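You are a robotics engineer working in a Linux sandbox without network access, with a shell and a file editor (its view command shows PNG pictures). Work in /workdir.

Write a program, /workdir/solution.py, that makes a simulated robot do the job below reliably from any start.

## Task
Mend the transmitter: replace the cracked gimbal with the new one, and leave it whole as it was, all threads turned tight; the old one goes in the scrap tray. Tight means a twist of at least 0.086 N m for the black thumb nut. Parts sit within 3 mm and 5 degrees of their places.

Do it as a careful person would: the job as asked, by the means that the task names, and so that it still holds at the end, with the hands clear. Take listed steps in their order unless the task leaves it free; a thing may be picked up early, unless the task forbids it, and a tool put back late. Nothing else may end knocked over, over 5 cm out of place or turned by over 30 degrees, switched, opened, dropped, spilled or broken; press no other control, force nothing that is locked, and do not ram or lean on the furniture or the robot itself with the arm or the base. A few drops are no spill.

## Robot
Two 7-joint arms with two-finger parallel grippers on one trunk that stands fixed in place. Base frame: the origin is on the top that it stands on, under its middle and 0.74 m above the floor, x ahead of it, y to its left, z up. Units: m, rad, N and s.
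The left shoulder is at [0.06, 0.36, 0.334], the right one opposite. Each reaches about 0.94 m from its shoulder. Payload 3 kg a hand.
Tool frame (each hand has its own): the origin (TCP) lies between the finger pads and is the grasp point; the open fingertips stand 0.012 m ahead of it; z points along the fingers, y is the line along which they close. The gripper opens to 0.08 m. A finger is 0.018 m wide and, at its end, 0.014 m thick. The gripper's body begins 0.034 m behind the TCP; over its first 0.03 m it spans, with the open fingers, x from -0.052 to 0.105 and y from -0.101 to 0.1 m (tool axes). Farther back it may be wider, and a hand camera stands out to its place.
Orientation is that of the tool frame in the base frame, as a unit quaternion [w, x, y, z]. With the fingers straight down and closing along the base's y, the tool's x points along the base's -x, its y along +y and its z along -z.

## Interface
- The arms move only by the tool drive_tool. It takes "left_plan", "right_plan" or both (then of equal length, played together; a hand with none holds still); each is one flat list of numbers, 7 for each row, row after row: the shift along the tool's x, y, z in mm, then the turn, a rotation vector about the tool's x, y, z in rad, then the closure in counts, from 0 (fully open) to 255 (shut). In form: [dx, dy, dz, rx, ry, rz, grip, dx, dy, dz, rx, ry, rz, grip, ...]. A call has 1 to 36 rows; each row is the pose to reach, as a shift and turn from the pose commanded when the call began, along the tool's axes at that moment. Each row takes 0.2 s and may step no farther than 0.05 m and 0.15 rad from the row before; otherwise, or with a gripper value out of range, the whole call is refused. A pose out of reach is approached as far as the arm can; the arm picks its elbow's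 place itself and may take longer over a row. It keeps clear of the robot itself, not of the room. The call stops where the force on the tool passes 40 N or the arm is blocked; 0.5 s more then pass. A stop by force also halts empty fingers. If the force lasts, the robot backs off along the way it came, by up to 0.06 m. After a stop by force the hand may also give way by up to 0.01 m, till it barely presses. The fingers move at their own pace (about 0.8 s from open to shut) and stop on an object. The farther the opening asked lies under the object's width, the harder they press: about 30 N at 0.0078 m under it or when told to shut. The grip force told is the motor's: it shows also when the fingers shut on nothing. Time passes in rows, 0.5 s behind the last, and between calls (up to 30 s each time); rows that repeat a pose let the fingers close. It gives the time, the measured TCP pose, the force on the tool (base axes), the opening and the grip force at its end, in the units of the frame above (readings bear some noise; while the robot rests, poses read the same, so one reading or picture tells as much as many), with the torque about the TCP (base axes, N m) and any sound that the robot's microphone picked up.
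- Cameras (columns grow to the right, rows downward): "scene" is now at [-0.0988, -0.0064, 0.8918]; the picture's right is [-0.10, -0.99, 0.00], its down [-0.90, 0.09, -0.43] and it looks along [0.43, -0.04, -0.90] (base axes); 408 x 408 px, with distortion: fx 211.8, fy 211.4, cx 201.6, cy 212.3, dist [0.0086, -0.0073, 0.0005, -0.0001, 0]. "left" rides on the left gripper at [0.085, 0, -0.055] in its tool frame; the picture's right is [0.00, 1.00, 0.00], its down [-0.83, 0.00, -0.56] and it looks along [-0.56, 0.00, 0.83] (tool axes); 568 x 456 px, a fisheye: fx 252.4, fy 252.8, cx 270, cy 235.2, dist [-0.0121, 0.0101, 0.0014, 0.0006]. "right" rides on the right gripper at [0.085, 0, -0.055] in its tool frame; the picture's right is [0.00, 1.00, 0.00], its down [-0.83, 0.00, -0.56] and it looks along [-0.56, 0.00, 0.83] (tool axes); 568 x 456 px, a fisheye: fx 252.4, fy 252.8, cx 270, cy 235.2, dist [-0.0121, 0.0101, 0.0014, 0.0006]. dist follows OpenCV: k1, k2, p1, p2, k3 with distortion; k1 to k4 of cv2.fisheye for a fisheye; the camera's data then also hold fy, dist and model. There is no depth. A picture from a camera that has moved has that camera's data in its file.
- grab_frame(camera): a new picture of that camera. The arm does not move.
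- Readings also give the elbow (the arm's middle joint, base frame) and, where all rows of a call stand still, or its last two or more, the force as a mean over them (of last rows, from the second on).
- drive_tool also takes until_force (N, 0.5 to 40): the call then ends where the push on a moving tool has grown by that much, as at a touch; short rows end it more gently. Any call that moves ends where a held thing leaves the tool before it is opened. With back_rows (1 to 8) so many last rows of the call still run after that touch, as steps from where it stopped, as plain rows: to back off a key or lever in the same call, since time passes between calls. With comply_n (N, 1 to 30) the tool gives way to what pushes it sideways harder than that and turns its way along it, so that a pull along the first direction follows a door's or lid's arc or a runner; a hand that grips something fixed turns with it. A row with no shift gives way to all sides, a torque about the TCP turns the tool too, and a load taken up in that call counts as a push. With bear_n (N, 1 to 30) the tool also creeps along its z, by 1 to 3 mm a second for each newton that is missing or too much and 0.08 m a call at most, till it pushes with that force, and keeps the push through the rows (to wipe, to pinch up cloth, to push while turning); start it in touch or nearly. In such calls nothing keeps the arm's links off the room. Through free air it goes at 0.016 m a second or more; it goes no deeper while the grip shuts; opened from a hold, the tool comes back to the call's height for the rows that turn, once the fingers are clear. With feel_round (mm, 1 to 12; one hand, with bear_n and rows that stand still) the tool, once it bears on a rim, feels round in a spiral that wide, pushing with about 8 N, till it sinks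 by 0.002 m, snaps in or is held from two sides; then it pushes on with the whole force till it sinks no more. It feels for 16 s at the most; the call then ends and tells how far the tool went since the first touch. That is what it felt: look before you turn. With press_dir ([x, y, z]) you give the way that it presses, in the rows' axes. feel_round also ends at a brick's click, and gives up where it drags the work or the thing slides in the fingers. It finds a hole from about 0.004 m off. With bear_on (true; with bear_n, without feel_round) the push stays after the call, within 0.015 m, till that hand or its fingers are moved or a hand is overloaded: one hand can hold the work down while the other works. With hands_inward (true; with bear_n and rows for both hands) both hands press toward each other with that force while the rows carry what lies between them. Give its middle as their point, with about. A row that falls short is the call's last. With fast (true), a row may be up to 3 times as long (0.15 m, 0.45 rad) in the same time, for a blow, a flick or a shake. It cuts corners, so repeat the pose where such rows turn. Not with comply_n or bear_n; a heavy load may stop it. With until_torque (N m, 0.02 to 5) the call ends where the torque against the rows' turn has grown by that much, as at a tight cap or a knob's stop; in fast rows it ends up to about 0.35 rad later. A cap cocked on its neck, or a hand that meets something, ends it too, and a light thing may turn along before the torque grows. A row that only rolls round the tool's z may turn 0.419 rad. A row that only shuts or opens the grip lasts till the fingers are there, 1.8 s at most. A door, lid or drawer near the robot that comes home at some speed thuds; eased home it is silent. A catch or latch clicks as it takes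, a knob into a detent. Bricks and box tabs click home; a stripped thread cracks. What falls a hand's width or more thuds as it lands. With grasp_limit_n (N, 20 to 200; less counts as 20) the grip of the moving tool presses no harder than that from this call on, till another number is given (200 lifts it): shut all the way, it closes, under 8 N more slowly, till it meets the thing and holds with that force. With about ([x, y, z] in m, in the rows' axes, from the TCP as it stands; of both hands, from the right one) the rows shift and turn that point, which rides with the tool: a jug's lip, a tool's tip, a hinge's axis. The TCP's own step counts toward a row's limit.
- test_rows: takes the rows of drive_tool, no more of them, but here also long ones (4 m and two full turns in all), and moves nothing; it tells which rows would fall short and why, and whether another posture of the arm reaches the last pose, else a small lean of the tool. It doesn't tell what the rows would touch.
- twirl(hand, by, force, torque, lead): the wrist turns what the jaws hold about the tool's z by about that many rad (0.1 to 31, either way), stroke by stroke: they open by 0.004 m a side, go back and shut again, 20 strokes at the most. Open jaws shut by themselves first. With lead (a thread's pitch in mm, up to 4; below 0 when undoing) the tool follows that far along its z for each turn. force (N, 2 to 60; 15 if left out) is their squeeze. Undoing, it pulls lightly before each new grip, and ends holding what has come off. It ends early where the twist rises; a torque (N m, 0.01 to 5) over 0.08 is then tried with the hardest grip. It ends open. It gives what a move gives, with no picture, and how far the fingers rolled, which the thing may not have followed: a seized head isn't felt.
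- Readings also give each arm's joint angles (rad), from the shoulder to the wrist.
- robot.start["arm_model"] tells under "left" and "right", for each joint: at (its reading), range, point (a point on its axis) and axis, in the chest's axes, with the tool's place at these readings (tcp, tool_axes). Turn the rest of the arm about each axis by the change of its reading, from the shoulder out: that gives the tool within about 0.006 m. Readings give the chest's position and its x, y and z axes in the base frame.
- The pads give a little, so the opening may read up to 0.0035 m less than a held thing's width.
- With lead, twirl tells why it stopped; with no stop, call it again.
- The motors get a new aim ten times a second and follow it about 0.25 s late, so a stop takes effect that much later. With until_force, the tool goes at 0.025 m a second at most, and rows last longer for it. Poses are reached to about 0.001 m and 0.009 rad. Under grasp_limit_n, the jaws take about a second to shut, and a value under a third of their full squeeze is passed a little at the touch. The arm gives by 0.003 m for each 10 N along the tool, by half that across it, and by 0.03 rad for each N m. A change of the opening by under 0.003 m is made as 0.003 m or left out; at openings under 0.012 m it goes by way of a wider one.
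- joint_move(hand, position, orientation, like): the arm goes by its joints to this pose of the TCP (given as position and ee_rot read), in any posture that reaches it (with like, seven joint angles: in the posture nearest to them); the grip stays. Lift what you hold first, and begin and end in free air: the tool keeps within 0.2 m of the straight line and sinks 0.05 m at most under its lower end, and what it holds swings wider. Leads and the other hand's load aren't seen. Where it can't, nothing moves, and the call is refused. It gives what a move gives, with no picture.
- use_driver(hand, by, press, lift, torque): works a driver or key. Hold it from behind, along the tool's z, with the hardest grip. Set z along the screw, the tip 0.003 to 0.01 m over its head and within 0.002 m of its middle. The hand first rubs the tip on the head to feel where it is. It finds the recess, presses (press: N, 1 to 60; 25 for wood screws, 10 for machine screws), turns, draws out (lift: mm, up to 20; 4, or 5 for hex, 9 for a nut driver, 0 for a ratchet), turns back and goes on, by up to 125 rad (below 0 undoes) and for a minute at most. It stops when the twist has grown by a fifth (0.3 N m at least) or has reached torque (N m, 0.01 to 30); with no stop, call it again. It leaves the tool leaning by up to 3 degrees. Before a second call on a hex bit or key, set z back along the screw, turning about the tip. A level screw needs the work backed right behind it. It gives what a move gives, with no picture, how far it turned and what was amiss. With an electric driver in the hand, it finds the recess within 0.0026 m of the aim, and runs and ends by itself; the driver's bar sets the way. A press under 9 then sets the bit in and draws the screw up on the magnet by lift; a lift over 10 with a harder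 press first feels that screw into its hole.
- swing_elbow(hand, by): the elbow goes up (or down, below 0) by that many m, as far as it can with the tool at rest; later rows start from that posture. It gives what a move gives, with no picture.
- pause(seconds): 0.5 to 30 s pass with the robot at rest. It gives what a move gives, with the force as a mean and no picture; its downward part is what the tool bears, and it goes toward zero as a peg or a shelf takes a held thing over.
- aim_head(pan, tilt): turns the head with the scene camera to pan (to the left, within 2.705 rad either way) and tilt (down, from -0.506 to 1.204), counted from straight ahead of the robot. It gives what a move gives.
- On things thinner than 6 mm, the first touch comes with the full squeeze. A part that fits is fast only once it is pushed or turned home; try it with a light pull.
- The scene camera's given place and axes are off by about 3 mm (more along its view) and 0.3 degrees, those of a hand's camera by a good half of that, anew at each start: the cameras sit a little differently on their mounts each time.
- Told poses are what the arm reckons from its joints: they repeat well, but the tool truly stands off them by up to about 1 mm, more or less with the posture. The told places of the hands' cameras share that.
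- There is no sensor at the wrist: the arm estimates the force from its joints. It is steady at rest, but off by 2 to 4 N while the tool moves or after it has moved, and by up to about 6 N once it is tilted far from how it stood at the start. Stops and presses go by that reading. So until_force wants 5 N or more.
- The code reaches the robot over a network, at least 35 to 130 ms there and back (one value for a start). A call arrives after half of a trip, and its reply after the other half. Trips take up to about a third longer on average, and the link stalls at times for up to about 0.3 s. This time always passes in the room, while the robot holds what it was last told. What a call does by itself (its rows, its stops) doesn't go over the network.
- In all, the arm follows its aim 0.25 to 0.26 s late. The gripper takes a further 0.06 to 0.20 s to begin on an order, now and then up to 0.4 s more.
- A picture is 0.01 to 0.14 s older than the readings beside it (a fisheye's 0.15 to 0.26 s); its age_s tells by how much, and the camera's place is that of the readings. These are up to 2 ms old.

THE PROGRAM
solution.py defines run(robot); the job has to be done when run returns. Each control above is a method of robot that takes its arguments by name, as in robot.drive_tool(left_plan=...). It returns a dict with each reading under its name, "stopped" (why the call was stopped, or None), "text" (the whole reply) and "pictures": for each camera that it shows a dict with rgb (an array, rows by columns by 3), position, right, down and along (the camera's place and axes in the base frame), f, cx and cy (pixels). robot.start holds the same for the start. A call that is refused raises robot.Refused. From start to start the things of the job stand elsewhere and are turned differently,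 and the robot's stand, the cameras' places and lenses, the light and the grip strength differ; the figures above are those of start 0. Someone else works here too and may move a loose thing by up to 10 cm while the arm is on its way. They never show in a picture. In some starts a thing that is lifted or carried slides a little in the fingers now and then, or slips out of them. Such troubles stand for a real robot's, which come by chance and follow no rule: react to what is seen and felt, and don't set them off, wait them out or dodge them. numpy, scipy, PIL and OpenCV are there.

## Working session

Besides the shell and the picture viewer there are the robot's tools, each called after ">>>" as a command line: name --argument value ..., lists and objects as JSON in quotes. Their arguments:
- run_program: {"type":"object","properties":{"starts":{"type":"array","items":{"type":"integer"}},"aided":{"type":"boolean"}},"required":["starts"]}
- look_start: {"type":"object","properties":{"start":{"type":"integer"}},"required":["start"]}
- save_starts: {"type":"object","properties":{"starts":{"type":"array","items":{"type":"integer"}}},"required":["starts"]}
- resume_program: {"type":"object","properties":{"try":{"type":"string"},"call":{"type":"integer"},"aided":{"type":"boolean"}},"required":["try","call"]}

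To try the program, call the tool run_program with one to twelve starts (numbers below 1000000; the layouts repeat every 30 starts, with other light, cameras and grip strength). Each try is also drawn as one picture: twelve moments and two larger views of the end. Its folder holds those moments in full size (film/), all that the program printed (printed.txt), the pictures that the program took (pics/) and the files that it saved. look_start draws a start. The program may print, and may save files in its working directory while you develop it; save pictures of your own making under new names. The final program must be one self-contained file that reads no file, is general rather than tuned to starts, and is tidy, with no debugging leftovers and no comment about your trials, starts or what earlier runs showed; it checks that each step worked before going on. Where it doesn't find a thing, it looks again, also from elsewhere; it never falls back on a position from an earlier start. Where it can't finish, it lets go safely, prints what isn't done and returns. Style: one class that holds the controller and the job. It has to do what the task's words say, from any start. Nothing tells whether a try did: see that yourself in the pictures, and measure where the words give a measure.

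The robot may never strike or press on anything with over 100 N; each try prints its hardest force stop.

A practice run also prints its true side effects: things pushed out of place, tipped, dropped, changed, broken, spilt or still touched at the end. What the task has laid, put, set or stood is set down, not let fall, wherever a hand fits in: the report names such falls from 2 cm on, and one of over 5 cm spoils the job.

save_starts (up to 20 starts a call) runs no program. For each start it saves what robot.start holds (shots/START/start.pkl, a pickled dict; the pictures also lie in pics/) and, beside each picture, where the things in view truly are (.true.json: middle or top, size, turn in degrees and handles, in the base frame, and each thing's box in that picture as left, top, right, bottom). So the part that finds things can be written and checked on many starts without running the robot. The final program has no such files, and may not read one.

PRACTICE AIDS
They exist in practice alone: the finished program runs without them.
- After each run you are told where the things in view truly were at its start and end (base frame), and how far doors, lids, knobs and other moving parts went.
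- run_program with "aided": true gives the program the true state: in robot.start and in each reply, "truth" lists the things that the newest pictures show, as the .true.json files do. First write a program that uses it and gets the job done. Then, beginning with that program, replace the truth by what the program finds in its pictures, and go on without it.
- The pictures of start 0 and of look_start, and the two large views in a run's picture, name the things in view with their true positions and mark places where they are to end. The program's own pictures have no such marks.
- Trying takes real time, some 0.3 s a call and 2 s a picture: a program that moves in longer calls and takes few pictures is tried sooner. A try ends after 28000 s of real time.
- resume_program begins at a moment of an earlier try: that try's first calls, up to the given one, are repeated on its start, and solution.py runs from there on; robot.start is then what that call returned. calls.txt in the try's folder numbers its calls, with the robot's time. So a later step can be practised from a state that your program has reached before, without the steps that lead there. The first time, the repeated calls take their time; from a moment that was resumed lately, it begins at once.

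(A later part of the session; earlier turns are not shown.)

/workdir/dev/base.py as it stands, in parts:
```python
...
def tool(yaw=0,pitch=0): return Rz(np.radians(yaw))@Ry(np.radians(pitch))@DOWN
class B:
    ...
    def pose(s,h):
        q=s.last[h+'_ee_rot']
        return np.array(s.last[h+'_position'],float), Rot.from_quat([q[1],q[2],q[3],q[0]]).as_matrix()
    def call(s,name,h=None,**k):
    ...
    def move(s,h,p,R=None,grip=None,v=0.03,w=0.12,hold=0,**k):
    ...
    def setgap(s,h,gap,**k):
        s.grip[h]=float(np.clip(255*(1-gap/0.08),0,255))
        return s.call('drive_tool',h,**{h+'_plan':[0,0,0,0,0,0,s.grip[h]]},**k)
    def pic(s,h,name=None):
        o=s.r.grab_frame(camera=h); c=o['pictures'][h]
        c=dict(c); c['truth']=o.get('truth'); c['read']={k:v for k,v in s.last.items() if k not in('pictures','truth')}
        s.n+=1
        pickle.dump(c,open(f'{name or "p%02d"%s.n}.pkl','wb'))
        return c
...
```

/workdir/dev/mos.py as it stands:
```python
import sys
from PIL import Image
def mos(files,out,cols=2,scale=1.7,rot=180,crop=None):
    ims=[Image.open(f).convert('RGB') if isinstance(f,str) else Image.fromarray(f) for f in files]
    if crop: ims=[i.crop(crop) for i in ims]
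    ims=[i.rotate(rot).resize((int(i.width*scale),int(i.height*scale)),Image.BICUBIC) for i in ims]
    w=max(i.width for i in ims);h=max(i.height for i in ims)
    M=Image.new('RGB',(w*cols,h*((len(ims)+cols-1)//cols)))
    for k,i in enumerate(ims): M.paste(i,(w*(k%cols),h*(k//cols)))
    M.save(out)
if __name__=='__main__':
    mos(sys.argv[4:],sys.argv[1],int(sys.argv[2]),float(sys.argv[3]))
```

```bash
cd /workdir; head -30 runs/005_start2/printed.txt | grep -v gold; P=runs/005_start2/pics; ls $P/*right.png;  python dev/mos.py pics/a.png 3 1.1 $(ls $P/*right.png | sed -n '2p;3p;4p;9p;10p;11p')
```

```text
drive_tool left t 2.6 p [0.3992, 0.5004, 0.3403] q [-0.001, 0.0, 1.0, -0.002] F [0.6, -3.0, 0.6] T [0.28, -0.2, -0.16] gap 0.08 0.0 stop None
     ["left joints allow a turn about the tool's z of: [4.189, -3.491]"]
drive_tool right t 3.7 p [0.5998, -0.2499, 0.3303] q [0.001, 0.0, 1.0, 0.001] F [-0.5, 0.5, -0.4] T [0.13, 0.08, -0.02] gap 0.08 0.1 stop None
     ["right joints allow a turn about the tool's z of: [1.745, -3.84]"]
drive_tool right t 6.1 p [0.3597, -0.2006, 0.3203] q [0.001, 0.001, 1.0, -0.001] F [0.3, 1.0, 0.3] T [0.13, 0.11, 0.17] gap 0.08 0.1 stop None
     ["right joints allow a turn about the tool's z of: [2.269, -5.061]"]
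drive_tool right t 9.2 p [0.2252, 0.0145, 0.1072] q [0.0, 0.0, 1.0, 0.0] F [-0.5, 0.6, 0.8] T [0.16, 0.02, 0.07] gap 0.0302 0.0 stop None
     ["right joints allow a turn about the tool's z of: [0.873, -5.585]"]
drive_tool right t 10.2 p [0.2255, 0.014, 0.0818] q [0.0, 0.001, 1.0, 0.0] F [-1.4, -0.3, 0.2] T [0.2, -0.08, 0.06] gap 0.0302 0.0 stop None
     ["right joints allow a turn about the tool's z of: [0.873, -5.585]"]
drive_tool right t 11.5 p [0.2263, 0.0136, 0.0664] q [0.0, 0.0, 1.0, 0.0] F [-0.1, -0.1, 0.6] T [0.11, 0.1, 0.15] gap 0.0302 0.1 stop None
     ["right joints allow a turn about the tool's z of: [1.745, -5.585]"]
  TRUE black thumb nut [0.226, 0.146, 0.058] -90.0 0 [0.052, 0.064]
  TRUE black thumb nut [0.226, 0.014, 0.058] -90.0 0 [0.052, 0.064]
twirl right t 35.7 p [0.2254, 0.0127, 0.0675] q [0.0, 1.0, 0.003, -0.001] F [-0.1, 0.9, 0.3] T [0.1, 0.13, 0.08] gap 0.0276 0.1 stop None
     ['fingers rolled: -6.283', 'strokes: 3']
  TRUE black thumb nut [0.225, 0.145, 0.058] -90.0 0 [0.052, 0.064]
  TRUE black thumb nut [0.226, 0.013, 0.059] -92.0 0 [0.053, 0.065]
twirl right t 70.9 p [0.2254, 0.0127, 0.068] q [0.003, 1.0, 0.002, -0.001] F [-0.6, -0.3, 0.2] T [0.06, 0.07, 0.2] gap 0.0276 0.1 stop None
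     ['fingers rolled: -6.283', 'strokes: 4']
  TRUE black thumb nut [0.225, 0.145, 0.058] -90.0 0 [0.052, 0.064]
  TRUE black thumb nut [0.226, 0.013, 0.06] -95.0 0 [0.054, 0.066]
twirl right t 107.2 p [0.225, 0.0128, 0.0696] q [0.005, 1.0, 0.003, -0.001] F [-1.3, -0.6, 0.3] T [0.35, -0.08, 0.02] gap 0.0276 0.0 stop None
     ['fingers rolled: -6.283', 'strokes: 4']
  TRUE black thumb nut [0.225, 0.145, 0.058] -90.0 0 [0.052, 0.064]
  TRUE black thumb nut [0.225, 0.013, 0.06] -112.0 0 [0.054, 0.066]
runs/005_start2/pics/000_right.png
runs/005_start2/pics/006_right.png
runs/005_start2/pics/010_right.png
runs/005_start2/pics/013_right.png
runs/005_start2/pics/016_right.png
runs/005_start2/pics/019_right.png
runs/005_start2/pics/022_right.png
runs/005_start2/pics/025_right.png
runs/005_start2/pics/028_right.png
runs/005_start2/pics/030_right.png
runs/005_start2/pics/032_right.png
```

View /workdir/pics/a.png

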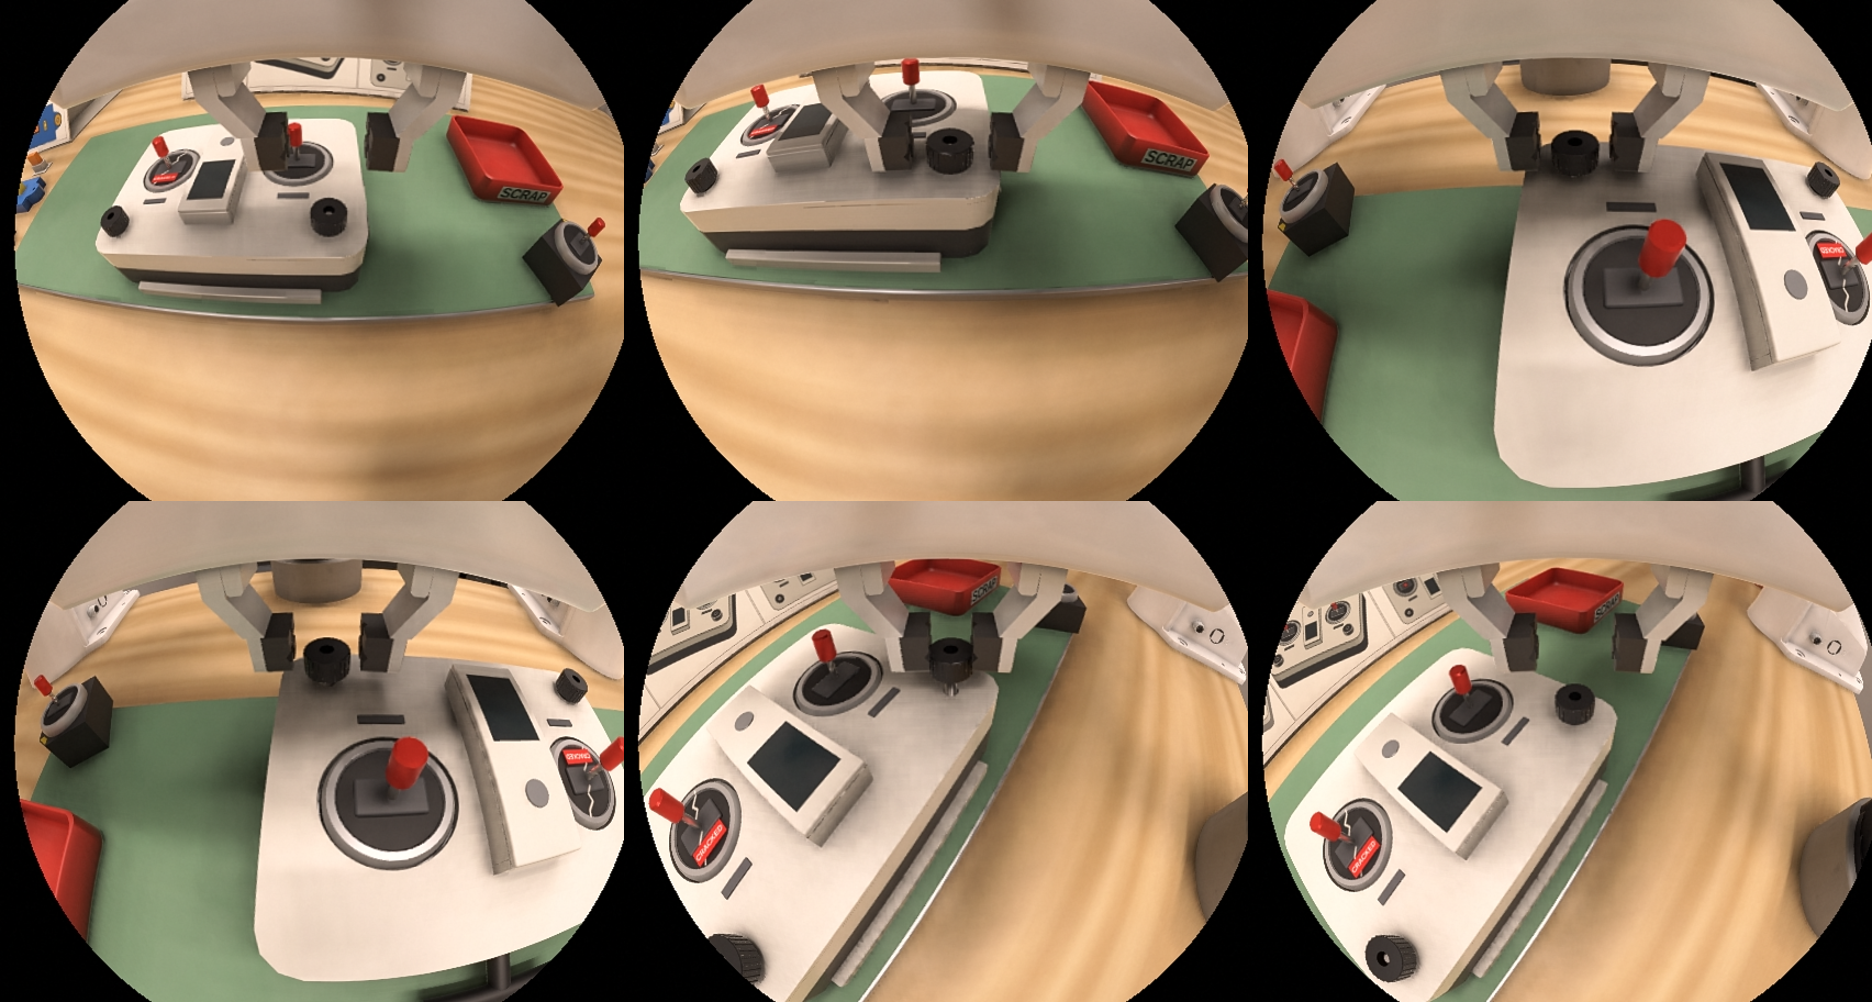

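```bash
cd /workdir; tail -6 runs/005_start2/calls.txt; cat >> dev/base.py <<'E'
def tr(c,*names):
    T=c['truth'] or []
    for t in T:
        if any(n in t['name'] for n in names): print('  TRUE',t['name'],t.get('centre'),t.get('yaw'),t.get('tilt'),t.get('foot_top_z'))
E
cat dev/base.py - > solution.py <<'E'
def run(robot):
    b=B(robot); h='right'; b.grip[h]=255
    p,R=b.pose(h)
    b.move(h,p+[0,0,0.03],v=0.01); tr(b.pic(h),'black')
    b.move(h,[0.33,-0.055,0.11],tool())
    b.move(h,[0.33,-0.055,0.035],tool())
    b.move(h,[0.33,-0.055,0.02],tool(),v=0.002,until_force=5); tr(b.pic(h),'black')
    b.setgap(h,0.03)
    b.move(h,[0.33,-0.055,0.11],tool()); tr(b.pic(h),'black')
    N=np.array([0.225,0.145,0.0665])
    b.move(h,N+[0,0,0.04],tool(),grip=160); b.pic(h)
    b.move(h,N+[0,0,0.015],tool())
    b.move(h,N,tool(),v=0.005)
    for i in range(3):
        o=b.call('twirl',hand=h,by=-31,lead=-0.8)
        print(o['right_joint angles'])
        if o[h+'_finger_gap']<0.018: break
    b.grip[h]=255
    p,R=b.pose(h)
    b.move(h,p+[0,0,0.03],v=0.01); tr(b.pic(h),'black')
    b.move(h,[0.38,-0.055,0.11],tool())
    b.move(h,[0.38,-0.055,0.035],tool())
    b.move(h,[0.38,-0.055,0.02],tool(),v=0.002,until_force=5)
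    b.setgap(h,0.04)
    b.move(h,[0.38,-0.055,0.11],tool()); tr(b.pic(h),'black')
    S=np.array([0.262,0.079,0.0665])
    b.move(h,S+[0,0,0.045],tool()); tr(b.pic(h),'shell')
    b.move(h,S,tool(),v=0.01)
    b.setgap(h,0); tr(b.pic(h),'shell')
    b.move(h,S+[0,0,0.015],tool(),v=0.003); tr(b.pic(h),'shell')
    b.move(h,S+[0,0,0.06],tool(),v=0.01); tr(b.pic(h),'shell','clamp')
E
```

```text
19 214.5 s twirl
20 214.6 s grab_frame
21 223.0 s twirl
22 223.0 s grab_frame
23 224.6 s drive_tool
24 224.6 s grab_frame
```

>>> resume_program --try "005_start2" --call 21 --aided true

```text
start 2: the program ran to its end; ended at 303 s after 84 calls; force stops 1, the hardest at 40 N; side effects: tx face is still touched; picture: runs/006_start2/film.png
truly, at the start (base frame, m): new gimbal middle [0.219, -0.17, 0.042], turned 117.0 degrees; right gimbal middle [0.278, 0.034, 0.048], turned -90.0 degrees; gimbal clamp middle [0.278, 0.08, 0.053], turned -90.0 degrees; white face shell middle [0.27, 0.08, 0.05], turned -90.0 degrees; black thumb nut middle [0.226, 0.146, 0.058], turned -90.0 degrees; black thumb nut middle [0.226, 0.014, 0.058], turned -90.0 degrees; cracked gimbal middle [0.278, 0.126, 0.048], turned -90.0 degrees; scrap tray top [0.336, -0.16, 0.014], turned 90.0 degrees; transmitter leaflet middle [0.586, 0.018, 0.133], turned -95.0 degrees; green repair board middle [0.315, 0.08, 0.01], turned -90.0 degrees; transmitter lower shell middle [0.284, 0.08, 0.036], turned -90.0 degrees; orange fuse middle [0.397, 0.495, 0.02], turned -90.0 degrees; blue pack lid middle [0.327, 0.485, 0.017], turned -90.0 degrees; scrap tray middle [0.336, -0.16, 0.024], turned -90.0 degrees
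truly, at the end (base frame, m): new gimbal middle [0.219, -0.17, 0.042], turned 117.0 degrees; right gimbal middle [0.279, 0.035, 0.048], turned -89.0 degrees; gimbal clamp middle [0.278, 0.081, 0.053], turned -89.0 degrees; white face shell middle [0.27, 0.081, 0.05], turned -89.0 degrees; black thumb nut middle [0.225, 0.146, 0.058], turned -89.0 degrees; black thumb nut middle [0.346, -0.012, 0.016], turned 170.0 degrees; cracked gimbal middle [0.277, 0.127, 0.048], turned -89.0 degrees; scrap tray top [0.336, -0.16, 0.014], turned 90.0 degrees; green repair board middle [0.315, 0.08, 0.01], turned -90.0 degrees; transmitter lower shell middle [0.284, 0.081, 0.036], turned -89.0 degrees; scrap tray middle [0.336, -0.16, 0.024], turned -90.0 degrees; transmitter leaflet middle [0.586, 0.018, 0.133], turned -95.0 degrees; orange fuse middle [0.397, 0.495, 0.02], turned -90.0 degrees; blue pack lid middle [0.327, 0.485, 0.017], turned -90.0 degrees; battery pack leaflet middle [0.554, 0.67, 0.133], turned -90.0 degrees; gold thumb nut middle [0.392, 0.608, 0.006], turned -90.0 degrees
ulder); short by 0.019 m and 0.087 rad)', "right joints allow a turn about the tool's z of: [5.585, 0.0]"]
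  TRUE white face shell [0.269, 0.079, 0.05] -90.0 0 [0.034, 0.065]
  TRUE transmitter lower shell [0.283, 0.079, 0.036] -90.0 0 [0.01, 0.061]
drive_tool right t 300.1 p [0.3098, -0.0035, 0.0656] q [0.093, 0.207, 0.969, 0.1] F [-1.4, -0.2, 0.0] T [0.23, -0.06, 0.18] gap 0.04 0.1 stop None
     ['right hand out of reach, approached as far as the arm can: row 1 (row 1: joint 7 at its end (1 is at the shoulder); short by 0.007 m and 0.052 rad)', "right joints allow a turn about the tool's z of: [5.585, 0.0]"]
drive_tool right t 301.2 p [0.3105, -0.0081, 0.0656] q [0.094, 0.21, 0.968, 0.101] F [-1.3, 0.8, 1.1] T [0.08, 0.02, 0.07] gap 0.0 0.1 stop stopped in row 1 (right hand): the force on the tool passed its limit at 40 N (the readings are from after the stop); the commanded pose is now the measured one
     ["right joints allow a turn about the tool's z of: [5.585, 0.0]", 'stops so far: 1, the hardest at 40 N', 'stopped in row 1 (right hand): the force on the tool passed its limit at 40 N (the readings are from after the stop); the commanded pose is now the measured one']
  TRUE white face shell [0.27, 0.081, 0.05] -89.0 0 [0.034, 0.065]
  TRUE transmitter lower shell [0.284, 0.081, 0.036] -89.0 0 [0.01, 0.061]
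drive_tool right t 302.4 p [0.3073, -0.0035, 0.0663] q [0.092, 0.199, 0.97, 0.101] F [1.3, -1.2, 0.3] T [0.18, 0.06, 0.15] gap 0.0 0.1 stop None
     ['right hand out of reach, approached as far as the arm can: row 3 (row 3: joint 7 at its end (1 is at the shoulder); short by 0.003 m and 0.035 rad)', "right joints allow a turn about the tool's z of: [5.585, 0.0]", 'stops so far: 1, the hardest at 40 N']
  TRUE white face shell [0.27, 0.081, 0.05] -89.0 0 [0.034, 0.065]
  TRUE transmitter lower shell [0.284, 0.081, 0.036] -89.0 0 [0.01, 0.061]
drive_tool right t 303.3 p [0.3062, -0.0023, 0.0664] q [0.093, 0.194, 0.971, 0.102] F [2.1, -2.9, 1.6] T [0.25, 0.12, 0.19] gap 0.0 0.2 stop None
     ['right hand out of reach, approached as far as the arm can: row 1 (row 1: joint 7 at its end (1 is at the shoulder); short by 0.008 m and 0.035 rad)', "right joints allow a turn about the tool's z of: [5.585, 0.0]", 'stops so far: 1, the hardest at 40 N']
  TRUE gimbal clamp [0.278, 0.081, 0.053] -89.0 0 [0.046, 0.06]
  TRUE white face shell [0.27, 0.081, 0.05] -89.0 0 [0.034, 0.065]
  TRUE transmitter lower shell [0.284, 0.081, 0.036] -89.0 0 [0.01, 0.061]
```

```bash
cd /workdir; R=$(ls -d runs/* | tail -1); echo $R; grep -v "joints allow" $R/printed.txt; tail -3 $R/calls.txt; python dev/mos.py pics/a.png 3 1.1 $(ls $R/pics/*right.png | tail -9)
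```

```text
runs/006_start2
drive_tool right t 224.1 p [0.2251, 0.0133, 0.1101] q [0.004, 0.501, 0.865, -0.01] F [-0.4, 0.1, -1.1] T [0.17, 0.16, -0.01] gap 0.0152 41.2 stop None
  TRUE black thumb nut [0.225, 0.145, 0.058] -90.0 0 [0.052, 0.064]
  TRUE black thumb nut [0.225, 0.013, 0.098] 7.0 2 [0.092, 0.105]
drive_tool right t 225.7 p [0.2617, -0.0105, 0.1102] q [0.001, 0.337, 0.941, -0.007] F [-0.5, -0.5, 0.5] T [0.17, 0.09, 0.12] gap 0.0152 40.8 stop None
drive_tool right t 226.5 p [0.2625, -0.0108, 0.1091] q [0.001, 0.333, 0.943, -0.008] F [-0.1, -0.3, 0.1] T [0.23, 0.09, 0.15] gap 0.0152 41.0 stop None
drive_tool right t 227.7 p [0.2656, -0.0116, 0.1082] q [0.001, 0.337, 0.941, -0.007] F [-0.7, 0.4, -0.3] T [0.05, -0.01, 0.22] gap 0.0152 40.5 stop None
drive_tool right t 228.8 p [0.2701, -0.0124, 0.1072] q [0.005, 0.341, 0.94, -0.005] F [-1.2, 1.4, 0.5] T [-0.17, -0.1, 0.22] gap 0.0152 41.2 stop None
drive_tool right t 230.0 p [0.2729, -0.0125, 0.1073] q [0.005, 0.341, 0.94, -0.005] F [-2.1, -0.9, 1.0] T [0.05, -0.09, 0.15] gap 0.0152 41.2 stop None
drive_tool right t 231.2 p [0.2768, -0.0132, 0.1061] q [0.008, 0.345, 0.938, -0.003] F [-0.8, 0.2, 0.2] T [0.04, 0.05, 0.14] gap 0.0152 41.0 stop None
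drive_tool right t 232.1 p [0.2795, -0.0134, 0.1055] q [0.012, 0.35, 0.937, -0.001] F [-0.8, 0.2, -0.3] T [0.08, 0.09, 0.23] gap 0.0152 41.4 stop None
drive_tool right t 233.3 p [0.2821, -0.0136, 0.104] q [0.012, 0.35, 0.937, 0.0] F [-1.3, -0.6, 0.5] T [0.23, -0.04, 0.28] gap 0.0152 41.1 stop None
drive_tool right t 234.2 p [0.2819, -0.0139, 0.103] q [0.015, 0.35, 0.937, 0.003] F [-0.4, -0.1, 0.6] T [0.19, -0.04, 0.27] gap 0.0152 40.9 stop None
drive_tool right t 235.2 p [0.2809, -0.014, 0.1008] q [0.015, 0.346, 0.938, 0.003] F [0.2, 0.9, 0.4] T [-0.01, -0.02, 0.13] gap 0.0152 41.2 stop None
drive_tool right t 236.4 p [0.2807, -0.0142, 0.099] q [0.019, 0.342, 0.94, 0.005] F [0.1, 1.1, 0.7] T [-0.03, -0.04, 0.23] gap 0.0152 41.1 stop None
drive_tool right t 237.3 p [0.2828, -0.0147, 0.0985] q [0.019, 0.346, 0.938, 0.005] F [-1.3, 0.3, 0.7] T [0.14, -0.03, 0.1] gap 0.0152 41.8 stop None
drive_tool right t 238.5 p [0.2835, -0.0143, 0.0976] q [0.024, 0.342, 0.939, 0.008] F [-0.6, 0.0, 0.0] T [0.08, 0.08, 0.23] gap 0.0152 40.9 stop None
drive_tool right t 239.7 p [0.2844, -0.0149, 0.0956] q [0.024, 0.342, 0.94, 0.007] F [0.7, 0.3, 0.8] T [0.03, 0.14, 0.18] gap 0.0152 41.1 stop None
drive_tool right t 240.6 p [0.2853, -0.0148, 0.0954] q [0.028, 0.341, 0.939, 0.009] F [0.3, 1.0, -0.5] T [-0.04, 0.16, 0.09] gap 0.0152 41.6 stop None
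drive_tool right t 241.7 p [0.2868, -0.0155, 0.0956] q [0.028, 0.341, 0.939, 0.009] F [-0.6, -0.1, 0.8] T [0.07, 0.1, 0.08] gap 0.0152 41.1 stop None
drive_tool right t 242.9 p [0.2886, -0.0159, 0.0942] q [0.032, 0.341, 0.939, 0.013] F [-1.1, -0.1, -0.1] T [0.1, -0.06, 0.17] gap 0.0152 41.2 stop None
drive_tool right t 243.8 p [0.2887, -0.0159, 0.0923] q [0.035, 0.338, 0.94, 0.014] F [-1.1, -0.1, -0.2] T [0.24, -0.08, 0.18] gap 0.0152 41.7 stop None
drive_tool right t 245.0 p [0.2899, -0.0156, 0.0905] q [0.039, 0.338, 0.94, 0.018] F [-1.8, -0.4, -0.5] T [0.19, -0.14, 0.21] gap 0.0152 40.9 stop None
drive_tool right t 246.0 p [0.2909, -0.0167, 0.0903] q [0.038, 0.338, 0.94, 0.017] F [-1.3, 0.7, 0.9] T [0.03, -0.04, 0.22] gap 0.0152 41.0 stop None
drive_tool right t 246.9 p [0.292, -0.0162, 0.0905] q [0.039, 0.338, 0.94, 0.017] F [-0.8, 0.5, 0.5] T [0.07, -0.04, 0.15] gap 0.0152 40.7 stop None
drive_tool right t 247.9 p [0.2919, -0.0163, 0.0882] q [0.042, 0.333, 0.942, 0.02] F [-0.1, 0.1, 0.6] T [0.14, 0.02, 0.21] gap 0.0152 41.5 stop None
drive_tool right t 248.9 p [0.2939, -0.0155, 0.0884] q [0.043, 0.333, 0.942, 0.026] F [-1.0, -0.4, 0.3] T [0.16, 0.01, 0.12] gap 0.0152 41.6 stop None
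drive_tool right t 250.0 p [0.2951, -0.0157, 0.0874] q [0.043, 0.334, 0.941, 0.026] F [-1.0, 0.4, 1.3] T [0.21, 0.07, 0.19] gap 0.0152 41.0 stop None
drive_tool right t 251.0 p [0.2941, -0.0163, 0.0857] q [0.047, 0.33, 0.943, 0.029] F [-0.3, 0.1, -0.3] T [0.12, 0.07, 0.14] gap 0.0152 41.4 stop None
drive_tool right t 251.9 p [0.2954, -0.0158, 0.0856] q [0.051, 0.329, 0.942, 0.031] F [-2.3, 1.0, 0.0] T [0.05, -0.14, 0.14] gap 0.0152 40.4 stop None
drive_tool right t 252.9 p [0.2971, -0.0154, 0.0867] q [0.05, 0.329, 0.942, 0.031] F [-2.0, -0.5, -0.9] T [0.22, -0.14, 0.14] gap 0.0152 41.3 stop None
drive_tool right t 253.9 p [0.2982, -0.0156, 0.0863] q [0.054, 0.329, 0.942, 0.034] F [-1.5, 0.5, 1.0] T [0.08, -0.03, 0.19] gap 0.0152 41.0 stop None
drive_tool right t 254.8 p [0.299, -0.015, 0.0866] q [0.053, 0.329, 0.942, 0.034] F [-1.3, -0.2, 0.6] T [0.18, -0.07, 0.19] gap 0.0152 41.4 stop None
drive_tool right t 256.0 p [0.3002, -0.0157, 0.0833] q [0.056, 0.322, 0.944, 0.041] F [-0.8, -0.3, 0.7] T [0.25, 0.04, 0.09] gap 0.0152 40.8 stop None
drive_tool right t 256.9 p [0.3012, -0.0162, 0.0821] q [0.058, 0.318, 0.946, 0.041] F [-0.9, 0.6, -0.3] T [0.0, 0.01, 0.18] gap 0.0152 41.1 stop None
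drive_tool right t 257.9 p [0.3019, -0.016, 0.0826] q [0.062, 0.317, 0.945, 0.044] F [-1.3, 1.5, 0.6] T [-0.11, -0.02, 0.22] gap 0.0152 41.0 stop None
drive_tool right t 258.8 p [0.3038, -0.0155, 0.0831] q [0.062, 0.317, 0.945, 0.044] F [-0.8, 1.0, -0.1] T [-0.01, -0.04, 0.13] gap 0.0152 40.7 stop None
drive_tool right t 259.8 p [0.3046, -0.0155, 0.0837] q [0.066, 0.318, 0.945, 0.047] F [-1.8, 1.1, 0.9] T [0.02, -0.09, 0.1] gap 0.0152 41.2 stop None
drive_tool right t 260.9 p [0.3069, -0.0151, 0.0842] q [0.066, 0.317, 0.945, 0.052] F [-1.1, 0.9, 1.0] T [0.01, 0.12, 0.08] gap 0.0152 41.2 stop None
drive_tool right t 261.8 p [0.3078, -0.0157, 0.0841] q [0.066, 0.317, 0.945, 0.052] F [-1.0, -0.2, 0.5] T [0.04, 0.01, 0.16] gap 0.0152 40.8 stop None
drive_tool right t 263.0 p [0.3077, -0.0154, 0.0825] q [0.07, 0.309, 0.947, 0.055] F [-1.2, 0.3, 0.8] T [0.16, 0.03, 0.19] gap 0.0152 41.5 stop None
drive_tool right t 263.9 p [0.3092, -0.0149, 0.083] q [0.07, 0.309, 0.947, 0.055] F [-1.1, 0.8, -0.3] T [0.02, 0.03, 0.17] gap 0.0152 40.9 stop None
drive_tool right t 264.9 p [0.3105, -0.0158, 0.0839] q [0.071, 0.309, 0.946, 0.062] F [-0.9, 0.6, 0.4] T [-0.04, 0.05, 0.13] gap 0.0152 41.0 stop None
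drive_tool right t 265.8 p [0.3119, -0.0154, 0.0836] q [0.074, 0.306, 0.947, 0.063] F [-0.4, 0.7, -0.5] T [-0.04, 0.01, 0.14] gap 0.0152 41.1 stop None
drive_tool right t 266.8 p [0.3129, -0.0151, 0.0848] q [0.074, 0.306, 0.947, 0.063] F [-0.9, 0.2, -0.2] T [0.01, -0.09, 0.2] gap 0.0152 40.8 stop None
drive_tool right t 267.8 p [0.3136, -0.0146, 0.0844] q [0.076, 0.302, 0.948, 0.066] F [-0.3, 1.4, 0.3] T [-0.11, 0.03, 0.19] gap 0.0152 41.2 stop None
drive_tool right t 268.7 p [0.3146, -0.0145, 0.0845] q [0.076, 0.302, 0.948, 0.067] F [-0.6, 0.3, 0.3] T [-0.04, -0.09, 0.18] gap 0.0152 40.8 stop None
drive_tool right t 269.7 p [0.3158, -0.0151, 0.0845] q [0.077, 0.303, 0.947, 0.072] F [-0.1, 1.1, 1.1] T [-0.09, 0.08, 0.19] gap 0.0152 40.9 stop None
drive_tool right t 270.6 p [0.3165, -0.0148, 0.085] q [0.078, 0.298, 0.949, 0.073] F [-2.0, 0.7, 0.5] T [-0.01, -0.01, 0.12] gap 0.0152 40.5 stop None
drive_tool right t 271.6 p [0.3164, -0.0148, 0.0849] q [0.082, 0.298, 0.948, 0.075] F [-2.1, -0.2, 0.2] T [0.13, -0.02, 0.13] gap 0.0152 41.1 stop None
drive_tool right t 272.5 p [0.3176, -0.0142, 0.0845] q [0.08, 0.294, 0.949, 0.076] F [-0.3, 0.7, -0.4] T [0.07, 0.14, 0.02] gap 0.0152 40.4 stop None
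drive_tool right t 273.7 p [0.3165, -0.0148, 0.0823] q [0.081, 0.29, 0.951, 0.076] F [0.3, 1.0, 0.7] T [0.07, 0.18, 0.08] gap 0.0152 40.7 stop None
drive_tool right t 275.3 p [0.3174, -0.0204, 0.0782] q [0.088, 0.275, 0.954, 0.081] F [-0.5, 1.1, -0.3] T [-0.12, 0.15, 0.1] gap 0.0152 41.1 stop None
drive_tool right t 276.2 p [0.3177, -0.02, 0.0772] q [0.088, 0.275, 0.954, 0.081] F [-1.0, 1.1, 0.2] T [-0.05, 0.09, 0.11] gap 0.0152 40.2 stop None
  TRUE black thumb nut [0.225, 0.145, 0.058] -90.0 0 [0.052, 0.064]
  TRUE black thumb nut [0.32, -0.019, 0.065] 35.0 13 [0.057, 0.073]
drive_tool right t 277.3 p [0.3177, -0.0201, 0.0771] q [0.088, 0.271, 0.955, 0.081] F [-0.9, 0.2, 0.7] T [-0.01, 0.1, 0.14] gap 0.03 0.0 stop None
drive_tool right t 278.0 p [0.3177, -0.0201, 0.0771] q [0.088, 0.271, 0.955, 0.081] F [-1.0, 0.5, 0.8] T [-0.04, 0.09, 0.13] gap 0.03 0.1 stop None
  TRUE black thumb nut [0.225, 0.145, 0.058] -90.0 0 [0.052, 0.064]
  TRUE black thumb nut [0.346, -0.012, 0.016] 170.0 180 [0.01, 0.022]
drive_tool right t 278.9 p [0.3174, -0.0192, 0.0771] q [0.087, 0.271, 0.955, 0.082] F [-1.6, -0.2, 1.4] T [0.01, -0.02, 0.14] gap 0.03 0.0 stop None
drive_tool right t 279.7 p [0.3155, -0.0173, 0.0771] q [0.088, 0.271, 0.955, 0.081] F [-0.2, 0.9, 0.2] T [-0.05, 0.15, 0.03] gap 0.03 0.1 stop None
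drive_tool right t 280.9 p [0.3095, -0.0096, 0.0755] q [0.086, 0.258, 0.959, 0.083] F [-1.1, -0.6, -0.1] T [0.21, 0.0, 0.08] gap 0.03 0.0 stop None
drive_tool right t 282.0 p [0.3043, 0.0011, 0.0752] q [0.089, 0.25, 0.96, 0.085] F [-1.0, -0.4, 0.1] T [0.17, -0.07, 0.07] gap 0.03 0.1 stop None
twirl right t 285.3 p [0.3043, 0.0011, 0.075] q [0.089, 0.25, 0.96, 0.085] F [-0.9, -0.3, 0.3] T [0.17, -0.05, 0.07] gap 0.0 20.7 stop the jaws are shut, and hold nothing
     ['fingers rolled: 0.0', 'strokes: 0', 'stopped: the jaws are shut, and hold nothing']
[-0.403, 0.73, 1.203, 2.56, -1.63, 0.693, -3.639]
drive_tool right t 286.0 p [0.3036, 0.0008, 0.079] q [0.089, 0.25, 0.96, 0.085] F [-0.1, 0.5, 0.8] T [0.12, 0.19, 0.01] gap 0.0 20.3 stop None
  TRUE black thumb nut [0.225, 0.145, 0.058] -90.0 0 [0.052, 0.064]
  TRUE black thumb nut [0.346, -0.012, 0.016] 170.0 180 [0.01, 0.022]
drive_tool right t 286.9 p [0.3037, 0.0008, 0.0789] q [0.089, 0.25, 0.96, 0.085] F [-0.2, 0.4, 0.7] T [0.12, 0.18, 0.0] gap 0.0 20.9 stop None
drive_tool right t 287.6 p [0.3037, 0.0008, 0.0789] q [0.089, 0.25, 0.96, 0.085] F [-0.3, 0.3, 0.7] T [0.14, 0.17, 0.01] gap 0.0 20.7 stop None
drive_tool right t 289.0 p [0.3054, -0.0014, 0.0755] q [0.093, 0.243, 0.962, 0.088] F [-0.8, 0.4, 1.7] T [-0.05, 0.17, 0.05] gap 0.0 20.5 stop None
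drive_tool right t 290.4 p [0.3073, -0.0031, 0.0717] q [0.092, 0.238, 0.963, 0.089] F [-0.8, 0.2, 0.9] T [0.03, 0.08, 0.04] gap 0.0 20.7 stop None
drive_tool right t 291.5 p [0.3082, -0.0046, 0.0691] q [0.092, 0.234, 0.964, 0.089] F [-0.6, 1.5, 0.6] T [-0.1, 0.06, -0.01] gap 0.0 20.1 stop None
drive_tool right t 292.7 p [0.3092, -0.0056, 0.0682] q [0.092, 0.229, 0.965, 0.089] F [-0.8, 2.0, 0.5] T [0.03, 0.16, 0.08] gap 0.0 20.6 stop None
drive_tool right t 294.1 p [0.3136, -0.0073, 0.0663] q [0.092, 0.218, 0.967, 0.095] F [0.0, 0.1, 0.2] T [0.18, 0.05, 0.18] gap 0.0 20.7 stop None
drive_tool right t 295.1 p [0.3133, -0.0073, 0.0659] q [0.09, 0.216, 0.967, 0.097] F [-2.0, 2.5, 2.8] T [0.05, 0.01, 0.09] gap 0.0 20.7 stop stopped in row 2 (right hand): the force on the tool changed by as much as was asked; the commanded pose now lies on the row's line, as far along as the tool got
drive_tool right t 297.0 p [0.3141, -0.0074, 0.0666] q [0.09, 0.216, 0.967, 0.097] F [-0.3, 1.4, 0.1] T [0.11, 0.06, 0.19] gap 0.04 0.1 stop None
drive_tool right t 298.5 p [0.313, -0.0079, 0.0656] q [0.09, 0.216, 0.967, 0.098] F [-0.2, 0.0, 1.1] T [0.19, 0.09, 0.18] gap 0.04 0.1 stop None
  TRUE black thumb nut [0.225, 0.145, 0.058] -90.0 0 [0.052, 0.064]
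  TRUE black thumb nut [0.346, -0.012, 0.016] 170.0 180 [0.01, 0.022]
drive_tool right t 299.3 p [0.3114, -0.0052, 0.0667] q [0.094, 0.211, 0.968, 0.1] F [-1.3, 0.4, 1.2] T [0.2, -0.01, 0.17] gap 0.04 0.1 stop None
  TRUE white face shell [0.269, 0.079, 0.05] -90.0 0 [0.034, 0.065]
  TRUE transmitter lower shell [0.283, 0.079, 0.036] -90.0 0 [0.01, 0.061]
drive_tool right t 300.1 p [0.3098, -0.0035, 0.0656] q [0.093, 0.207, 0.969, 0.1] F [-1.4, -0.2, 0.0] T [0.23, -0.06, 0.18] gap 0.04 0.1 stop None
drive_tool right t 301.2 p [0.3105, -0.0081, 0.0656] q [0.094, 0.21, 0.968, 0.101] F [-1.3, 0.8, 1.1] T [0.08, 0.02, 0.07] gap 0.0 0.1 stop stopped in row 1 (right hand): the force on the tool passed its limit at 40 N (the readings are from after the stop); the commanded pose is now the measured one
  TRUE white face shell [0.27, 0.081, 0.05] -89.0 0 [0.034, 0.065]
  TRUE transmitter lower shell [0.284, 0.081, 0.036] -89.0 0 [0.01, 0.061]
drive_tool right t 302.4 p [0.3073, -0.0035, 0.0663] q [0.092, 0.199, 0.97, 0.101] F [1.3, -1.2, 0.3] T [0.18, 0.06, 0.15] gap 0.0 0.1 stop None
  TRUE white face shell [0.27, 0.081, 0.05] -89.0 0 [0.034, 0.065]
  TRUE transmitter lower shell [0.284, 0.081, 0.036] -89.0 0 [0.01, 0.061]
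drive_tool right t 303.3 p [0.3062, -0.0023, 0.0664] q [0.093, 0.194, 0.971, 0.102] F [2.1, -2.9, 1.6] T [0.25, 0.12, 0.19] gap 0.0 0.2 stop None
  TRUE gimbal clamp [0.278, 0.081, 0.053] -89.0 0 [0.046, 0.06]
  TRUE white face shell [0.27, 0.081, 0.05] -89.0 0 [0.034, 0.065]
  TRUE transmitter lower shell [0.284, 0.081, 0.036] -89.0 0 [0.01, 0.061]
103 302.5 s grab_frame
104 303.3 s drive_tool
105 303.3 s grab_frame
```

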